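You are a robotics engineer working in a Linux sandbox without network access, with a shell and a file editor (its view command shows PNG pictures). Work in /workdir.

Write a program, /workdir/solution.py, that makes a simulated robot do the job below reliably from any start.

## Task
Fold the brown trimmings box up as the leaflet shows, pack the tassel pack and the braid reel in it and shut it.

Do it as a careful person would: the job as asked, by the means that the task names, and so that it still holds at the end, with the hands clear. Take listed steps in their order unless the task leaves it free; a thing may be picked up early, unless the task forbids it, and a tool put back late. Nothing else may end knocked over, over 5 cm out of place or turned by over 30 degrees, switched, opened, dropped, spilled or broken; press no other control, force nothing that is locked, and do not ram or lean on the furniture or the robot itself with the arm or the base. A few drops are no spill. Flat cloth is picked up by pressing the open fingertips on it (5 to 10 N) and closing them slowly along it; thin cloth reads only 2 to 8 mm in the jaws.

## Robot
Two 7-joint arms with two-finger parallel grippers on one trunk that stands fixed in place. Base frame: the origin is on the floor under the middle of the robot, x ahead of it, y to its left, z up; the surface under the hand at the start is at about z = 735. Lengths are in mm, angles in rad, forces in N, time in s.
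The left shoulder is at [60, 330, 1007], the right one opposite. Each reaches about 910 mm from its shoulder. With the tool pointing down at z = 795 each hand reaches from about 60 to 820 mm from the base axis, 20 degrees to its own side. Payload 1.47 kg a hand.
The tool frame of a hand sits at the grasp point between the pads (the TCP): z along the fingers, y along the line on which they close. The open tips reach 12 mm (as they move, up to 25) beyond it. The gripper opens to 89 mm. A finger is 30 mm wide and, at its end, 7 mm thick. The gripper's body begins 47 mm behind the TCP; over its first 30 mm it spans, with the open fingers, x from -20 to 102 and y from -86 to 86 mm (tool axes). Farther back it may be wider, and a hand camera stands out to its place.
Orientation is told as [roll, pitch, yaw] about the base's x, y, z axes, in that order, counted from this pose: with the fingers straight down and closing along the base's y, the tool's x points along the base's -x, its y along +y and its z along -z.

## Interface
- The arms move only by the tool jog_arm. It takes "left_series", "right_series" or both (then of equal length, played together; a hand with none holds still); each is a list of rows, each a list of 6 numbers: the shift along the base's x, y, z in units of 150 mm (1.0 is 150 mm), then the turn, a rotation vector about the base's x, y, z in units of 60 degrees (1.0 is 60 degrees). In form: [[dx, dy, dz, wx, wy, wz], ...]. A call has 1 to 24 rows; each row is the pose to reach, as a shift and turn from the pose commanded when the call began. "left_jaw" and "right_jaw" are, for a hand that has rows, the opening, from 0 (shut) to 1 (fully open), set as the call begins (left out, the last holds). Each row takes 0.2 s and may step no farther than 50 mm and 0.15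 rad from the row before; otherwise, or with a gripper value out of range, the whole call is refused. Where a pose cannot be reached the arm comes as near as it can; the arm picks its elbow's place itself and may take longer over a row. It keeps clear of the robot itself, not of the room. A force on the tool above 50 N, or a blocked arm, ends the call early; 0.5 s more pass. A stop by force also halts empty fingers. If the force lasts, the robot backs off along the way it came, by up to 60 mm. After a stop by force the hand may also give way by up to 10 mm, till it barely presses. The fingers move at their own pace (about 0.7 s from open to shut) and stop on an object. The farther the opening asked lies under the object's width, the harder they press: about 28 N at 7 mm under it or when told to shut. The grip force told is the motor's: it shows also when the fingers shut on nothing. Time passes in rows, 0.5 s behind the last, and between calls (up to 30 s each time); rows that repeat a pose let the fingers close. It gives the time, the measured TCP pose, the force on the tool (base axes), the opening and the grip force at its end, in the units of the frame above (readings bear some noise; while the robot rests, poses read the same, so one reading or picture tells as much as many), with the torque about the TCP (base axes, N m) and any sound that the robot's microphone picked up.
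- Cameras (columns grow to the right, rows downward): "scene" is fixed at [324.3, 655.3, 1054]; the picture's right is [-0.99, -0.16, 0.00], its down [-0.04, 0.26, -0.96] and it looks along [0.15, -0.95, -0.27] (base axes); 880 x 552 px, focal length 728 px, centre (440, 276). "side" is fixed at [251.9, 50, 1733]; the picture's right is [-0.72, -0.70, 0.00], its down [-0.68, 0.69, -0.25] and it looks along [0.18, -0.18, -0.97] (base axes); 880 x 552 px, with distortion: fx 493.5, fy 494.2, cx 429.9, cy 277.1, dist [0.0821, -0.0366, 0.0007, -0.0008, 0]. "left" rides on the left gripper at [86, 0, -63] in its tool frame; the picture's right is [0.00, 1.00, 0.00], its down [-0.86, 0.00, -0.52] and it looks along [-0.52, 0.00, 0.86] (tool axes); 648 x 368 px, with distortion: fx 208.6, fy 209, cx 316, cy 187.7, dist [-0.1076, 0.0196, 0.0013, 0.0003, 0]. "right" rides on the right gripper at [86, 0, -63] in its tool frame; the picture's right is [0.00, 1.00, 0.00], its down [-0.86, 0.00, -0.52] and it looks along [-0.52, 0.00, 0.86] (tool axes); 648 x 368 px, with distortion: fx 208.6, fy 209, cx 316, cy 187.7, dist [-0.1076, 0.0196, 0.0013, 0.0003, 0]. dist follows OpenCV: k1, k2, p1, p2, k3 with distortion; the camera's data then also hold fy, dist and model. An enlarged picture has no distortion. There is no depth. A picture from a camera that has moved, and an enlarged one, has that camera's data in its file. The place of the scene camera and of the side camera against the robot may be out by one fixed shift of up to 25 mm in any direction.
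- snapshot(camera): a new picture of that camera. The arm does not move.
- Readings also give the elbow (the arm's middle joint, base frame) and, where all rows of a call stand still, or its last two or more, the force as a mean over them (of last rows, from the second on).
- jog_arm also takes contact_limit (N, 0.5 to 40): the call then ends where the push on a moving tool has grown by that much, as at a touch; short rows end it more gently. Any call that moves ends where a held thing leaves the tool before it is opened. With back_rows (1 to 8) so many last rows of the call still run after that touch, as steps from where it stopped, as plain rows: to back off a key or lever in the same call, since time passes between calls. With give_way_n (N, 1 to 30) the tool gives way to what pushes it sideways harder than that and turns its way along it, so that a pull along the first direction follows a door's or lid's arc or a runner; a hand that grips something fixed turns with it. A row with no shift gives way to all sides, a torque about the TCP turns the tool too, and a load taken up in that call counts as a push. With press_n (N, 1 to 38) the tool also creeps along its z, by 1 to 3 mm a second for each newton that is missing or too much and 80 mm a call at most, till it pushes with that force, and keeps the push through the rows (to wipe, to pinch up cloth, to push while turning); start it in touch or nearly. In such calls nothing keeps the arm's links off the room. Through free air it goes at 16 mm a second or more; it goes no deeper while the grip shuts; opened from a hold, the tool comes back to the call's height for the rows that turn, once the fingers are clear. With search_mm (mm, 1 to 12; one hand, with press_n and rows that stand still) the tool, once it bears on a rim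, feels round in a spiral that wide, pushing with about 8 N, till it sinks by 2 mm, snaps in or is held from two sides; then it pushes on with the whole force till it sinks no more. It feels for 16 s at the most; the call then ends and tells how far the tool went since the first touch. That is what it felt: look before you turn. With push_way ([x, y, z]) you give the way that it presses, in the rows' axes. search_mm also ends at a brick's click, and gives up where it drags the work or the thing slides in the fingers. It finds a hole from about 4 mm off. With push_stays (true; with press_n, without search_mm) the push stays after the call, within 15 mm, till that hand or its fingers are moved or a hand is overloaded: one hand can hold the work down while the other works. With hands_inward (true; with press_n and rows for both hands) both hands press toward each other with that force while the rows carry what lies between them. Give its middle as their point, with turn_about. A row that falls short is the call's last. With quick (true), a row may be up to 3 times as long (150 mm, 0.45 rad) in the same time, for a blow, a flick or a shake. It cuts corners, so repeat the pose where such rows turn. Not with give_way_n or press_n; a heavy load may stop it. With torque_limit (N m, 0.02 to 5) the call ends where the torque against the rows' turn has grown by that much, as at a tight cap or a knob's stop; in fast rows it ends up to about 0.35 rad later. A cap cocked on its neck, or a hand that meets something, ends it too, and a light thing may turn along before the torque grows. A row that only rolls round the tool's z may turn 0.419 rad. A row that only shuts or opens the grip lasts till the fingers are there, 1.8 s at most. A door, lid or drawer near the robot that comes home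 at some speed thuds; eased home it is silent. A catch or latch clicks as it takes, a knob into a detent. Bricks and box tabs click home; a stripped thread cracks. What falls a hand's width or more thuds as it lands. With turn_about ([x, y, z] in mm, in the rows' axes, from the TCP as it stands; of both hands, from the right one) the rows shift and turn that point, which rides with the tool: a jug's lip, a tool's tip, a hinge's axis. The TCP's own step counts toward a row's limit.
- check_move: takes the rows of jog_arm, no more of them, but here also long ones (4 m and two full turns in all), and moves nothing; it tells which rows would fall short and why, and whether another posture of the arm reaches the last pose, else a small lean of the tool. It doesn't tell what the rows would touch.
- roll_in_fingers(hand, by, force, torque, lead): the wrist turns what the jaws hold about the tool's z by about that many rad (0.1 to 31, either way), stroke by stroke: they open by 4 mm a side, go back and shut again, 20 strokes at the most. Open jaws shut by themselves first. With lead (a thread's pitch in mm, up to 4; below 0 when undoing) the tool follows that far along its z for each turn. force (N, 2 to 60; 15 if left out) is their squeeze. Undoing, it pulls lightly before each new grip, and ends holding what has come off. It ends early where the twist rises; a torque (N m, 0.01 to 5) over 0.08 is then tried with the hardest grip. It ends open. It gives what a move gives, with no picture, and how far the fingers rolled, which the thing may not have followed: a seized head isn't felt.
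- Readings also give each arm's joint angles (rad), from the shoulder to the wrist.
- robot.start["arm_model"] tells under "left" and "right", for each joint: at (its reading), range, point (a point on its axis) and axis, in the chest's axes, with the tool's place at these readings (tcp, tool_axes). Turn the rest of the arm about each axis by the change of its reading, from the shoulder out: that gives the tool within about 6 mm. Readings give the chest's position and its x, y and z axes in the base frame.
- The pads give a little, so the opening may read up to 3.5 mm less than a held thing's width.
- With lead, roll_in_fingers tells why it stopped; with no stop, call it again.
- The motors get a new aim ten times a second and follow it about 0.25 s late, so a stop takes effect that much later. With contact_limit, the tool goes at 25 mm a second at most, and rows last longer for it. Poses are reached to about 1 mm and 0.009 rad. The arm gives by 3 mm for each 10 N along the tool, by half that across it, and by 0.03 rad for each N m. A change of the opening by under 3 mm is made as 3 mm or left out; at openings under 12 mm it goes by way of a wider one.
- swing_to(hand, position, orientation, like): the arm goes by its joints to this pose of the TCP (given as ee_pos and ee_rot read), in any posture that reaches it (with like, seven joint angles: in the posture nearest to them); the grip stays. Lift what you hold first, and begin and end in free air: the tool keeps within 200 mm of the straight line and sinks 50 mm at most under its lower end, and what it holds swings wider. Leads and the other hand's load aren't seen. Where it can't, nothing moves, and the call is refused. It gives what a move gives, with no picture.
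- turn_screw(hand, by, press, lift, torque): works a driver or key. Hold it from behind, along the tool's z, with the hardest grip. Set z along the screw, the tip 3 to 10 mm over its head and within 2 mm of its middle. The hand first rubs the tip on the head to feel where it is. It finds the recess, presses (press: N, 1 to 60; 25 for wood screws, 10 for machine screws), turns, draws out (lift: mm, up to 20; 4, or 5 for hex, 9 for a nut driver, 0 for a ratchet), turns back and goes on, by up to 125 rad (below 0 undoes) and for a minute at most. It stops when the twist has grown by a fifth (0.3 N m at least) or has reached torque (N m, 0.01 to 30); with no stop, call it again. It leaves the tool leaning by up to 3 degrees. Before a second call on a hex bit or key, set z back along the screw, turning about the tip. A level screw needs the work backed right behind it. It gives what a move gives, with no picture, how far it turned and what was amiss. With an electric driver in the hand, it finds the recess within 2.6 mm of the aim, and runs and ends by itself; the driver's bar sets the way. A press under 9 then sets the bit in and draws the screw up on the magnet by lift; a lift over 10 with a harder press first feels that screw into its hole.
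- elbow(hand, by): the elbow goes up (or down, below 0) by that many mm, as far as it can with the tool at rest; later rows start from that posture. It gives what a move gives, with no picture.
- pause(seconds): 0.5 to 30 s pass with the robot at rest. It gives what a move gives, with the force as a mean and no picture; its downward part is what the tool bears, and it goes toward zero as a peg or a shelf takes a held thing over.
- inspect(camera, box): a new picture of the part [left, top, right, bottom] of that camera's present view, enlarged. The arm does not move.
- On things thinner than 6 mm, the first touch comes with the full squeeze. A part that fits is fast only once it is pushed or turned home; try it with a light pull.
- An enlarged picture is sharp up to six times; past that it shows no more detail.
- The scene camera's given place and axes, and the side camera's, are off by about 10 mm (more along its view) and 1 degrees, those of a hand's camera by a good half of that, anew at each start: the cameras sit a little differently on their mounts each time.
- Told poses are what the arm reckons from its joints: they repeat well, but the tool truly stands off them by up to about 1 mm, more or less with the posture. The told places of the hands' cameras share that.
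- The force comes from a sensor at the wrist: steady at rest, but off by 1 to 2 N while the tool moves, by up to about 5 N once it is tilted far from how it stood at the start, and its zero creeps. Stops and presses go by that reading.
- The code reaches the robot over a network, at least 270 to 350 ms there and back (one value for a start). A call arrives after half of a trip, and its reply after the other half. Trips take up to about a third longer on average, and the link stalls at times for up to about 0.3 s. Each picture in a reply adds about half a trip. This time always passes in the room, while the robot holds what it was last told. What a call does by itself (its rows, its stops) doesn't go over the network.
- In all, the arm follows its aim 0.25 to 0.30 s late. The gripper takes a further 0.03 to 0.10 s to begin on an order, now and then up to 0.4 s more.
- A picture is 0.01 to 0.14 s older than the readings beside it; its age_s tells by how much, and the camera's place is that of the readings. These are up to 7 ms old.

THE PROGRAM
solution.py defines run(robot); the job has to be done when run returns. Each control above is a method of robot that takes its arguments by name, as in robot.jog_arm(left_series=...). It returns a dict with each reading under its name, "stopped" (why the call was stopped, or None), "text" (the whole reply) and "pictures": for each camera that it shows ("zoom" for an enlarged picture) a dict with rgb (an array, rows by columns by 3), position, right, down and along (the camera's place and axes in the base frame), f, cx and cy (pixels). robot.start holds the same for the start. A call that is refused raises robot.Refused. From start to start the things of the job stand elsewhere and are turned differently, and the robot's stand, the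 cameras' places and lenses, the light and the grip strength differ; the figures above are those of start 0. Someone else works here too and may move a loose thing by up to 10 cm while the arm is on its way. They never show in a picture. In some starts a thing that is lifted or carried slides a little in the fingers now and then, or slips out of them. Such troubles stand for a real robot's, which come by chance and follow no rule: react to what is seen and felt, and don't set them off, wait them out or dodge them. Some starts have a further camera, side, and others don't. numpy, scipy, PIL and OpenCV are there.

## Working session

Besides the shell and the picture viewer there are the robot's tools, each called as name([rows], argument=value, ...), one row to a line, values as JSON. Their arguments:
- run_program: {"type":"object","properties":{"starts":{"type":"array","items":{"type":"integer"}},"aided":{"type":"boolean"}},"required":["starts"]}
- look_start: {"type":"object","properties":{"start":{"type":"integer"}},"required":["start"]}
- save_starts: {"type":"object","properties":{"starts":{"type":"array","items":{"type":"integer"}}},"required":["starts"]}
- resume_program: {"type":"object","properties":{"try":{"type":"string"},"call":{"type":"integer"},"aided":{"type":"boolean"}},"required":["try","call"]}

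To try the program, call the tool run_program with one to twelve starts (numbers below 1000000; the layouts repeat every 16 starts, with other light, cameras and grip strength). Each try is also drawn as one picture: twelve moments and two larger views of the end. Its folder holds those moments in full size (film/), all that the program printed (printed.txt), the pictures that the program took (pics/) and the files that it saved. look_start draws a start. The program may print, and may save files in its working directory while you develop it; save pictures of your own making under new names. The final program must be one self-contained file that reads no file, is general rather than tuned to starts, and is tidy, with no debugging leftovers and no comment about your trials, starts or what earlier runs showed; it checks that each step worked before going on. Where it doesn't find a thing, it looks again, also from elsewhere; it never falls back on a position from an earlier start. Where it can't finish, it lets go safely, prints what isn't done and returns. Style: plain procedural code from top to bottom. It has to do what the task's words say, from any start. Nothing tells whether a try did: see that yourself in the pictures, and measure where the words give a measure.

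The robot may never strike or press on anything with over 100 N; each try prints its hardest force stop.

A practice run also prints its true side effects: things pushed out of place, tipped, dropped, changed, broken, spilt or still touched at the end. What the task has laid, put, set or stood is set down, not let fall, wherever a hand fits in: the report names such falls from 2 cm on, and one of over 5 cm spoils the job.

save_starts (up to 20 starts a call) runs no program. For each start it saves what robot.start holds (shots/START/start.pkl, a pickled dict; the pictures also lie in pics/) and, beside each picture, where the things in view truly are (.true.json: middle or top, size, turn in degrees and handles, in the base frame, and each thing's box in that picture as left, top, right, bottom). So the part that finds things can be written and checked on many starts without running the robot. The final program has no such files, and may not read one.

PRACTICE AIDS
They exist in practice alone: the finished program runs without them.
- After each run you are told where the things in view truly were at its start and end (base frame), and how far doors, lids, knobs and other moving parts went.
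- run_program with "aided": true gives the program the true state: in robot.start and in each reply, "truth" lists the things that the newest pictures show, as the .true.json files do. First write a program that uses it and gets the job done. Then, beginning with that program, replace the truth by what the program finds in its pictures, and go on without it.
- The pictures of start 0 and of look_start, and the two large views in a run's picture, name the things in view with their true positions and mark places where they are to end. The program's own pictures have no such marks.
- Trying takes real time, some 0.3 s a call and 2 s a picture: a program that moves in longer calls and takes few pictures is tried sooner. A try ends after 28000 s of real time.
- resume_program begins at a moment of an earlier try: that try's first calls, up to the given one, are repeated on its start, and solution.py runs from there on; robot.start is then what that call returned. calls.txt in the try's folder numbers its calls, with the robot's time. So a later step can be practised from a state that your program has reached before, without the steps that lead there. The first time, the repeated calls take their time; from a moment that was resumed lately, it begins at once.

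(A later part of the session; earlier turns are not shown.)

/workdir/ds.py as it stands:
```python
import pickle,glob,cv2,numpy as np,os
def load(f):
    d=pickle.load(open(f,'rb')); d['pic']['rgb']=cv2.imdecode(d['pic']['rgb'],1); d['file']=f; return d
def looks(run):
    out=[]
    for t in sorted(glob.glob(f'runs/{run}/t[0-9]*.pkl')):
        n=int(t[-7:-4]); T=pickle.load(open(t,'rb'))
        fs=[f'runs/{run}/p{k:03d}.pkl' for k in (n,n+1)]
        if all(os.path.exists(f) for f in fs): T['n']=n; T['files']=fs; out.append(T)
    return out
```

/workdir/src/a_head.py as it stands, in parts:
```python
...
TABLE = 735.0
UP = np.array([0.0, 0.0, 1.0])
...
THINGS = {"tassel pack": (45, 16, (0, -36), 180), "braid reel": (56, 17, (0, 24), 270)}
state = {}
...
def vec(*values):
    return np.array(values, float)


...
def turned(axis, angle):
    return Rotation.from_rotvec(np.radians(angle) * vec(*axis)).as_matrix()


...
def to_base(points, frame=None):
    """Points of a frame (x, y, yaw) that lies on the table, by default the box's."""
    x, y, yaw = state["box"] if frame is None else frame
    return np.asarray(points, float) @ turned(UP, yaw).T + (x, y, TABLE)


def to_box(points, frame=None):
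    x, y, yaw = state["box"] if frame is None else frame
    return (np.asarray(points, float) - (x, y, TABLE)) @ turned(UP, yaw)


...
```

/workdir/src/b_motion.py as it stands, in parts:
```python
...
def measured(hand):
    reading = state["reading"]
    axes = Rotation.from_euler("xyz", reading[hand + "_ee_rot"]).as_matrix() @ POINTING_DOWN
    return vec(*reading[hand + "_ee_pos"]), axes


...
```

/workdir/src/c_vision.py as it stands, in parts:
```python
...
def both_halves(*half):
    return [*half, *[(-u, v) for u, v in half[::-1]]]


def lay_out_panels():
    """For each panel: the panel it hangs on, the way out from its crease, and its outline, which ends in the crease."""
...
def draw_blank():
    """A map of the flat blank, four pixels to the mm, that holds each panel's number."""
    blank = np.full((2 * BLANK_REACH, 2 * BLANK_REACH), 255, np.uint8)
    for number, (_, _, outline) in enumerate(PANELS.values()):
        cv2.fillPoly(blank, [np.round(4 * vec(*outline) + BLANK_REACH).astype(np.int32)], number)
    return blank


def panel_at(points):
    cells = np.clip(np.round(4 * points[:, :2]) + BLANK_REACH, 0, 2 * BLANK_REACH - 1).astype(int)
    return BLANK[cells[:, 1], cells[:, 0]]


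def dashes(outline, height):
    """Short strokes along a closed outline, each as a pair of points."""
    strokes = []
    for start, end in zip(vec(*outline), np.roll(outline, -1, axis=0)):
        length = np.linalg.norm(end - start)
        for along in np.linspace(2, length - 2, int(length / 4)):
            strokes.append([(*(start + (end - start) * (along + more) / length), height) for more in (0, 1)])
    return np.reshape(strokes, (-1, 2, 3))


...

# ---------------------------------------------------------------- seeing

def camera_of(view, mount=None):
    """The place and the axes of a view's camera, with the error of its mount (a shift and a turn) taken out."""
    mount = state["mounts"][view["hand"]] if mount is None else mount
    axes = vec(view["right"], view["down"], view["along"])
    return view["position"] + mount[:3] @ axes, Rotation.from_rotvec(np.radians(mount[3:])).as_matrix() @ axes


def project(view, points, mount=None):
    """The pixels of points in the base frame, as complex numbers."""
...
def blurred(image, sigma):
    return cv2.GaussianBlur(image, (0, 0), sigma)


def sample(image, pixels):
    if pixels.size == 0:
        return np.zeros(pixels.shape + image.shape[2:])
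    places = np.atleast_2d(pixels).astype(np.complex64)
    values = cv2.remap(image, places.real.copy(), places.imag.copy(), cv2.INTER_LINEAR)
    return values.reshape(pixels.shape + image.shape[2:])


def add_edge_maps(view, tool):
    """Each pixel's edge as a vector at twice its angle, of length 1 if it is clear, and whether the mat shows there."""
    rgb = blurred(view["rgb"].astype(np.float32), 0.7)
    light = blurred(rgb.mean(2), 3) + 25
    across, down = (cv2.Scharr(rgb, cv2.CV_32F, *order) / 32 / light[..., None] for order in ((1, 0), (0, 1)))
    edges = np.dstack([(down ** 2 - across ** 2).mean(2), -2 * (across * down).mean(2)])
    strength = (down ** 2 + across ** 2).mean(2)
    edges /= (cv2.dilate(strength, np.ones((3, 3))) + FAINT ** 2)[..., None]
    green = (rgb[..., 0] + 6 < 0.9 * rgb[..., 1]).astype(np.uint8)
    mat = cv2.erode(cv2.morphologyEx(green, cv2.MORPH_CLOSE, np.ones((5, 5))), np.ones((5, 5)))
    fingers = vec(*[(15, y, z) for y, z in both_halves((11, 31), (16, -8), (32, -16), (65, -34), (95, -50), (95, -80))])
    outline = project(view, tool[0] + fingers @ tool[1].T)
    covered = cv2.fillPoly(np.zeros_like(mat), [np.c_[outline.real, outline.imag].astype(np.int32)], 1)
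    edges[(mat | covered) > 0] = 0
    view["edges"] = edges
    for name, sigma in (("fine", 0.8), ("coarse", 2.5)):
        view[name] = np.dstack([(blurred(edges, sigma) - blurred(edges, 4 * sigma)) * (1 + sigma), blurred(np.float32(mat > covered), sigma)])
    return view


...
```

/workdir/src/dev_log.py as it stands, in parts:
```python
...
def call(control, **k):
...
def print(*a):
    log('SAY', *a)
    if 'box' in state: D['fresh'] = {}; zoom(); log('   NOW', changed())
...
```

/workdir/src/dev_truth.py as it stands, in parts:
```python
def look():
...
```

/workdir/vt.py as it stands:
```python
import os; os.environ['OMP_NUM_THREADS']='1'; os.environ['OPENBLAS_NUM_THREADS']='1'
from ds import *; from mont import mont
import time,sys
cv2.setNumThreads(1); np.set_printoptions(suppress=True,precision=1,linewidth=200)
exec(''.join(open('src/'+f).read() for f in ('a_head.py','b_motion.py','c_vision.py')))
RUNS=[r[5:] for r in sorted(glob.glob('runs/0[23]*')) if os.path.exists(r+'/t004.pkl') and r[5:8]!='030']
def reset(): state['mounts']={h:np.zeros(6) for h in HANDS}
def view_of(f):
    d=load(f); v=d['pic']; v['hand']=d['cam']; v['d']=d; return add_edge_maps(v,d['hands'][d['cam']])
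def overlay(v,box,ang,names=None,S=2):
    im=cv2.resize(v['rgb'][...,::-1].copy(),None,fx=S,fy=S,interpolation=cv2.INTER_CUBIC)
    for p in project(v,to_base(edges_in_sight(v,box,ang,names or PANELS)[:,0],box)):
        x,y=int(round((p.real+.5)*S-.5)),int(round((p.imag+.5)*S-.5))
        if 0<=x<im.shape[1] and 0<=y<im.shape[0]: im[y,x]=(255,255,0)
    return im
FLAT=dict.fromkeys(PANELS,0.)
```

View /workdir/v/a.png

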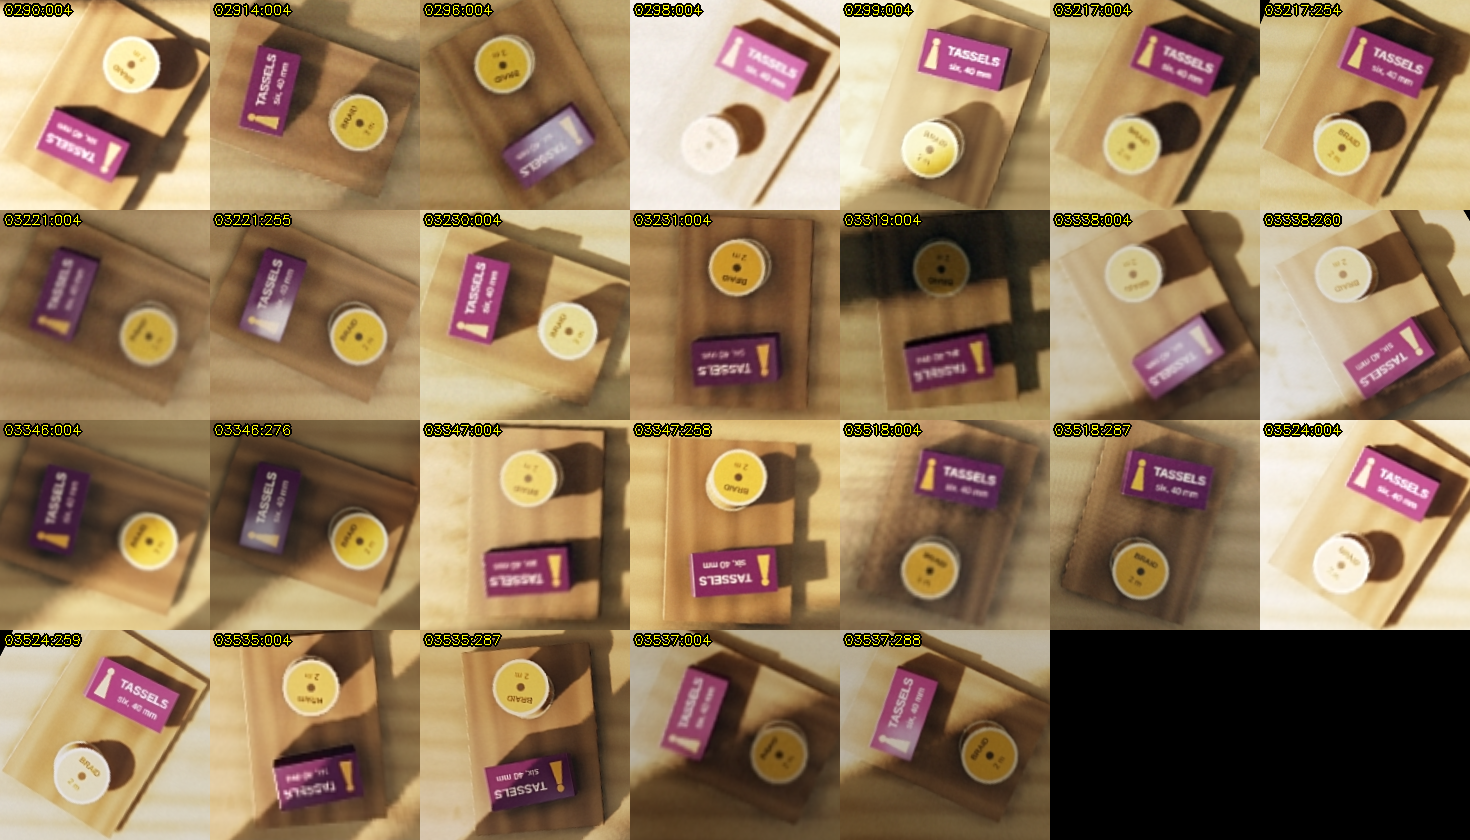

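```bash
cd /workdir; python3 - <<'E'
s=open('src/c_vision.py').read()
a=s.index('def dashes'); b=s.index('# ---------------------------------------------------------------- seeing')
s=s[:a]+'''def dashes(corners, height):
    """Short strokes along a line through these corners, each as a pair of points."""
    strokes = []
    for start, end in zip(vec(*corners), vec(*corners[1:])):
        length = np.linalg.norm(end - start)
        for along in np.linspace(2, length - 2, int(length / 4)):
            strokes.append([(*(start + (end - start) * (along + more) / length), height) for more in (0, 1)])
    return np.reshape(strokes, (-1, 2, 3))


def cut_edges(name):
    """Strokes along both rims of a panel's cut edges; the floor has only those of its slots."""
    if name == "floor":
        slot = vec((32, 68), (68.8, 68), (68.8, 72.4), (32, 72.4), (32, 68))
        return np.concatenate([dashes(slot * (sign, 1), THICKNESS) for sign in (1, -1)])
    strokes = np.concatenate([dashes(PANELS[name][2], height) for height in (0, THICKNESS)])
    aside = 0.8 * np.cross(strokes[:, 1] - strokes[:, 0], UP)
    return strokes[(panel_at(strokes[:, 0] + aside) == 255) | (panel_at(strokes[:, 0] - aside) == 255)]


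def crease_edges(name):
    """Strokes along the outer and the inner corner that a panel's crease makes once it is folded."""
    _, out, outline = PANELS[name]
    ends = vec(outline[0], outline[-1])
    return np.concatenate([dashes(ends - 0.8 * vec(*out), 0), dashes(ends + 1.6 * vec(*out), THICKNESS)])


THICKNESS = 2.8
BLANK_REACH = 1320
PANELS = lay_out_panels()
BLANK = draw_blank()
EDGES = {name: cut_edges(name) for name in PANELS}
FOLDED_EDGES = {name: np.concatenate([EDGES[name], crease_edges(name)]) for name in PANELS}
RIMS = {name: dashes([*outline, outline[0]], THICKNESS / 2)[:, 0] for name, (_, _, outline) in PANELS.items()}


def hangs_on(name, others):
    return name in others or (name is not None and hangs_on(PANELS[name][0], others))


def folded(angles):
    """The turn and the shift that take each panel from the flat blank to its place."""
    places = {None: (np.eye(3), np.zeros(3))}
    for name, (parent, out, outline) in PANELS.items():
        turn, shift = places[parent]
        crease, fold = vec(*outline[0], THICKNESS / 2), turned((out[1], -out[0], 0), angles[name])
        places[name] = turn @ fold, shift + turn @ (crease - fold @ crease)
    return places


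def in_place(points, places):
    """Points that are given panel by panel on the flat blank, in the frame of the folded box."""
    return np.concatenate([flat @ places[name][0].T + places[name][1] for name, flat in points.items()])


def edges_in_sight(view, box, angles, names):
    """For each of these panels, the strokes that no card hides from a view."""
    places, eye = folded(angles), to_box(camera_of(view)[0], box)
    strokes = {name: (FOLDED_EDGES if angles[name] > 45 else EDGES)[name] for name in names}
    spots = in_place(strokes, places)[:, 0]
    hidden = np.zeros(len(spots), bool)
    for number, name in enumerate(PANELS):
        turn, shift = places[name]
        points, origin = (spots - shift) @ turn, (eye - shift) @ turn
        behind = (THICKNESS if origin[2] > THICKNESS / 2 else 0) - points[:, 2]
        part = behind / (origin[2] - points[:, 2] + 1e-9)
        pierced = panel_at(points + part[:, None] * (origin - points)) == number
        hidden |= pierced & (abs(behind) > 0.1) & (part > 0) & (part < 1)
    ends = np.cumsum([len(flat) for flat in strokes.values()])
    return {name: flat[~gone] for (name, flat), gone in zip(strokes.items(), np.split(hidden, ends))}


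'''+s[b:]
a=s.index('def add_edge_maps')
s=s[:a]+'''def slopes_of(image):
    return [cv2.Scharr(image, cv2.CV_32F, *order) / 32 for order in ((1, 0), (0, 1))]


def prepare_view(picture, hand, tool):
    """Add maps to a picture: where the bare mat shows, and each pixel's edge as a vector at twice its angle."""
    view = {"fy": picture["f"], "dist": np.zeros(5), **picture, "hand": hand}
    rgb = blurred(view["rgb"].astype(np.float32), 0.7)
    across, down = slopes_of(rgb) / (blurred(rgb.mean(2), 3)[..., None] + 25)
    edges = np.dstack([(down ** 2 - across ** 2).mean(2), -2 * (across * down).mean(2)])
    edges /= cv2.dilate((down ** 2 + across ** 2).mean(2), np.ones((3, 3)))[..., None] + FAINT_EDGE ** 2
    green = np.uint8(rgb[..., 0] + 6 < 0.9 * rgb[..., 1])
    mat = cv2.erode(cv2.morphologyEx(green, cv2.MORPH_CLOSE, np.ones((5, 5))), np.ones((5, 5)))
    outline = project(view, tool[0] + vec(*[(15, y, z) for y, z in SHUT_FINGERS]) @ tool[1].T)
    fingers = cv2.fillPoly(np.zeros_like(mat), [np.int32(np.c_[outline.real, outline.imag])], 1)
    edges[(mat | fingers) > 0] = 0
    view.update(edges=edges, mat=np.float32(mat > fingers))
    for scale, sigma in (("fine", 0.8), ("coarse", 2.5)):
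        standing_out = (blurred(edges, sigma) - blurred(edges, 4 * sigma)) * (1 + sigma)
        view[scale] = np.dstack([standing_out, blurred(view["mat"], sigma)])
    return view


def take_view(hand):
    return prepare_view(call("snapshot", camera=hand)["pictures"][hand], hand, measured(hand))


def agreement(view, strokes, scale):
    """How well each stroke lies on an edge that runs its way. Strokes on the bare mat count against."""
    pixels = project(view, strokes)
    run = pixels[..., 1] - pixels[..., 0]
    doubled = (run / (abs(run) + 1e-6)) ** 2
    seen = sample(view[scale], pixels[..., 0])
    return (seen[..., 0] * doubled.real + seen[..., 1] * doubled.imag - 0.5 * seen[..., 2]) * np.minimum(abs(run), 1)


def fit_of(views, box, angles, names=PANELS, scale="fine"):
    """How well these panels fit the views: their edges count for them, and any mat that they should hide against."""
    fit, places = 0, folded(angles)
    for view in views:
        fit += agreement(view, to_base(in_place(edges_in_sight(view, box, angles, names), places), box), scale).sum()
        card = np.zeros_like(view["mat"])
        for name in names:
            rim = project(view, to_base(in_place({name: RIMS[name]}, places), box))
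            cv2.fillPoly(card, [np.int32(np.c_[rim.real, rim.imag].round())], 1)
        fit -= (card * view["mat"]).sum() / 30
    return fit


def settle(views, box, angles, names=PANELS, play=0, calibrate=False):
    """Pull the model onto the nearest edges. Creases give by about `play`, the cameras' mounts with `calibrate`."""
    values = np.r_[box, state["mounts"]["left"], state["mounts"]["right"], [angles[name] for name in PANELS]]
    leeway = np.r_[100, 100, 30, calibrate * vec(*2 * MOUNT_ERROR), [play * (abs(angles[name]) > 4) for name in PANELS]]
    usual, free = np.r_[box, np.zeros(12), values[15:]], np.flatnonzero(leeway)
    strokes = [edges_in_sight(view, box, angles, names) for view in views]

    def pixels_at(values):
        places, mounts = folded(dict(zip(PANELS, values[15:]))), {"left": values[3:9], "right": values[9:15]}
        return [project(view, to_base(in_place(flat, places), values[:3]), mounts[view["hand"]])
                for view, flat in zip(views, strokes)]

    start = np.concatenate(pixels_at(values))
    run = start[:, 1] - start[:, 0]
    moves = [np.concatenate(pixels_at(values + 0.1 * step))[:, 0] - start[:, 0] for step in np.eye(len(values))[free]]
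    slopes = 10 * (moves * run.conj()).imag.T / (abs(run[:, None]) + 1e-6)
    for width in np.geomspace(7, 1.1, 40) if calibrate else np.geomspace(4, 1.1, 14):
        offsets, seen = width * np.linspace(-2.5, 2.5, 25), []
        for view, pixels in zip(views, pixels_at(values)):
            way = np.exp(1j * np.angle(pixels[:, 1:] - pixels[:, :1]))
            seen.append(sample(view["edges"], pixels[:, :1] + 1j * way * offsets) @ (1, 1j) / way ** 2)
        seen = np.concatenate(seen)
        pull = np.maximum(seen.real - abs(seen.imag), 0) ** 2 * np.exp(-0.5 * (offsets / width) ** 2)
        weighted = slopes.T * pull.max(1) * np.minimum(abs(run), 1)
        stiffness = (2 / leeway[free]) ** 2
        values[free] += np.linalg.solve(weighted @ slopes + np.diag(stiffness),
                                        weighted @ (pull @ offsets / (pull.sum(1) + 1e-9)) + stiffness * (usual - values)[free])
    state["mounts"] = {"left": values[3:9], "right": values[9:15]}
    return values[:3], dict(zip(PANELS, values[15:]))


def likely_poses(views, around, reach, turn, angles, names=PANELS):
    """The poses of the box, within a reach and a turn of another, at which these panels fit best at a rough look."""
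    steps, yaws = np.arange(-reach, reach + 1, 8), np.arange(-turn, turn + 1, 3)
    shifts = np.stack(np.meshgrid(steps, steps, [0], indexing="ij"), -1).reshape(-1, 1, 1, 3)
    fits = np.zeros((len(yaws), len(steps), len(steps)))
    for view in views:
        strokes = in_place(edges_in_sight(view, around, angles, names), folded(angles))
        strokes = strokes[::len(strokes) // 140 + 1]
        for layer, yaw in zip(fits, yaws):
            layer += agreement(view, to_base(strokes, around + (0, 0, yaw)) + shifts, "coarse").sum(1).reshape(layer.shape)
    peaks = np.argwhere(fits == maximum_filter(fits, 5))
    return [around + (steps[x], steps[y], yaws[yaw]) for yaw, x, y in peaks[np.argsort(-fits[tuple(peaks.T)])[:5]]]


def find_blank(view, around):
    """The pose of the flat blank in the view of a camera whose mount is not known yet, and how well it fits."""
    found = []
    for guess in likely_poses([view], around, 200, 54, FLAT):
        box = settle([view], guess, FLAT, calibrate=True)[0]
        found.append((box, fit_of([view], box, FLAT)))
        state["mounts"][view["hand"]] = np.zeros(6)
    return max(found, key=lambda entry: entry[1])


def find_box(views, shapes):
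    """The pose and the angles of the box and how well they fit. It is folded as expected or has one of these shapes."""
    expected = state["angles"]
    steady = [name for name in PANELS if not hangs_on(name, shapes[0])]
    guesses = [state["box"], *likely_poses(views, state["box"], 120, 24, expected, steady)]
    box = max((settle(views, guess, expected, steady)[0] for guess in guesses),
              key=lambda box: fit_of(views, box, expected, steady))
    shapes = sorted(({**expected, **shape} for shape in shapes), key=lambda shape: -fit_of(views, box, shape, scale="coarse"))
    found = []
    for shape in (expected, *shapes[:4]):
        pose, angles = settle(views, box, shape, play=3)
        found.append((pose, angles, fit_of(views, pose, angles) + 4 * (shape is expected)))
    state["found"] = found
    return max(found, key=lambda entry: entry[2])


def from_above(view, middle, reach, height):
    """A view redrawn as a map of a level square, a pixel to the mm, with x to the right and y downward."""
    steps = np.arange(-reach, reach + 1)
    points = np.stack(np.meshgrid(middle[0] + steps, middle[1] + steps, TABLE + height), -1)[:, :, 0]
    return blurred(sample(view["rgb"].astype(np.float32), project(view, points)), 1)


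def spot_pack(chart):
    """The middle and the heading of the purple patch that has the pack's size."""
    red, green, blue = np.moveaxis(chart, -1, 0)
    purple = np.uint8((blue > 1.02 * green + 3) & (red > 1.04 * green + 3))
    purple = cv2.morphologyEx(purple, cv2.MORPH_OPEN, np.ones((3, 3)))
    purple = cv2.morphologyEx(purple, cv2.MORPH_CLOSE, np.ones((9, 9)))
    patches = cv2.findContours(purple, cv2.RETR_EXTERNAL, cv2.CHAIN_APPROX_SIMPLE)[0]
    for patch in sorted(patches, key=cv2.contourArea, reverse=True):
        middle, size, angle = cv2.minAreaRect(patch)
        if 72 < max(size) < 125 and 34 < min(size) < 80 and cv2.contourArea(patch) > 1800:
            return vec(*middle), angle + 90 * (size[1] > size[0])
    return None


def spot_reel(chart):
    """The middle of the reel, found by its white rim and dark hub, which show even where the sun bleaches its label."""
    x, y = np.meshgrid(np.arange(-34, 35), np.arange(-34, 35))
    radius = np.hypot(x, y) + 1e-6

    def rising_at(channel, ring):
        slopes = np.dstack(slopes_of(chart[..., channel]))
        slopes /= np.linalg.norm(slopes, axis=2, keepdims=True) + 1
        band = np.exp(-0.5 * (radius - ring) ** 2)
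        return sum(cv2.filter2D(slopes[..., axis], -1, np.float32(part / radius * band / band.sum()))
                   for axis, part in enumerate((x, y)))

    rims = [0.6 * rising_at(2, 23.5 * size) - rising_at(2, 28.5 * size) for size in (0.96, 1, 1.04)]
    _, fit, _, middle = cv2.minMaxLoc(np.max(rims, 0) + 0.5 * rising_at(0, 5))
    state["reel_fit"] = fit
    return (vec(*middle), 0) if fit > 0.55 else None


def find_thing(name, view, around, reach=170):
    """Note where a thing lies, if the view shows it near a point. It is taken to lie halfway up the board."""
    spot, height = (spot_pack, 13) if name == "tassel pack" else (spot_reel, 22)
    found = spot(from_above(view, around, reach, height))
    if found:
        state["things"][name] = vec(*(found[0] - reach + around[:2]), (found[1] + 80) % 180 - 80)
    return bool(found)


'''
s=s.replace('''# ---------------------------------------------------------------- seeing
''','''# ---------------------------------------------------------------- seeing

FLAT = dict.fromkeys(PANELS, 0.0)
FAINT_EDGE = 0.015                          # change of brightness from pixel to pixel
MOUNT_ERROR = (5, 5, 7, 0.5, 0.5, 0.5)
SHUT_FINGERS = both_halves((11, 31), (16, -8), (32, -16), (65, -34), (95, -50), (95, -80))

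''')
open('src/c_vision.py','w').write(s)
s=open('vt.py').read()
s=s.replace("v=d['pic']; v['hand']=d['cam']; v['d']=d; return add_edge_maps(v,d['hands'][d['cam']])","return prepare_view({**d['pic'],'d':d},d['cam'],d['hands'][d['cam']])").replace("edges_in_sight(v,box,ang,names or PANELS)[:,0]","in_place(edges_in_sight(v,box,ang,names or PANELS),folded(ang))[:,0]")
open('vt.py','w').write(s)
E
cat > t4.py <<'E'
from vt import *
M=pickle.load(open('mounts.pkl','rb')); state['things']={}; R=[]; N=[]
for r in RUNS:
    if r[:3]<sys.argv[1] or r not in M: continue
    state['mounts']=M[r]
    for f in sorted(glob.glob(f'runs/{r}/p[0-9]*.pkl')):
        d=pickle.load(open(f,'rb'))
        if d['cam']=='left' and (f.endswith('p004.pkl') or d['who'][0] in('pick_up','pack')):
            v=view_of(f); T=d['truth']; tcp=d['hands']['left'][0]
            ks=sorted([k for k in THINGS if k in T],key=lambda k:np.hypot(*(tcp-T[k]['centre'])[:2]))
            for k in ks if f.endswith('p004.pkl') else ks[:1]:
                c=vec(*T[k]['centre']); ok=find_thing(k,v,c+(40,30,0))
                e=state['things'][k]-(*c[:2],T[k]['yaw']) if ok else vec(99,99,0); e[2]=(e[2]+90)%180-90 if 'tas' in k else 0
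                R.append((k,f,e,state.get('reel_fit')))
                if abs(e).max()>5: print(k,f[5:],e,state.get('reel_fit'))
                if 'reel' in k: find_thing(k,v,c+(0,-220,0)); N.append(state['reel_fit'])
for k in THINGS:
    E=np.array([x[2] for x in R if x[0]==k and x[2][0]<99]); print(k,len(E),E.mean(0),E.std(0))
np.set_printoptions(precision=2); print(np.sort([x[3] for x in R if 'reel' in x[0]])[:8],np.sort(N)[-8:])
E
python3 t4.py 000
```

```text
tassel pack 029_start6/p004.pkl [-5.2  1.  -0.3] 0.5963485240936279
tassel pack 032_start17/p256.pkl [-1.9 -5.7 -0.2] 0.6278097033500671
tassel pack 032_start21/p257.pkl [-7.4  1.8  0.3] 0.4592764675617218
tassel pack 033_start38/p004.pkl [-6. -0. -0.] 0.5464674830436707
tassel pack 033_start38/p262.pkl [-5.6  3.6 -0.3] 0.50362229347229
tassel pack 033_start46/p278.pkl [-5.3  2.   0.4] 0.5812106132507324
tassel pack 033_start47/p258.pkl [ 1.  -6.   0.4] 0.560660183429718
tassel pack 033_start47/p260.pkl [ 0.8 -7.6  0.4] 0.560660183429718
tassel pack 035_start18/p289.pkl [-1.6 -5.4  0. ] 0.6762242317199707
tassel pack 035_start24/p259.pkl [-1.9 -6.1 -0. ] 0.6900140047073364
tassel pack 035_start24/p261.pkl [-2.8 -8.1 -0.6] 0.6900140047073364
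tassel pack 035_start35/p289.pkl [-1.3  5.8 -0.5] 0.5374100208282471
tassel pack 035_start37/p290.pkl [-7.1  0.2 -0.2] 0.4970273971557617
tassel pack 50 [-2.4 -0.5 -0.1] [1.9 2.8 0.4]
braid reel 49 [-0.5 -0.6  0. ] [0.9 2.  0. ]
[1.47 1.73 1.74 1.74 1.76 1.77 1.78 1.78] [0.68 0.69 0.69 0.69 0.69 0.71 0.72 0.77]
```

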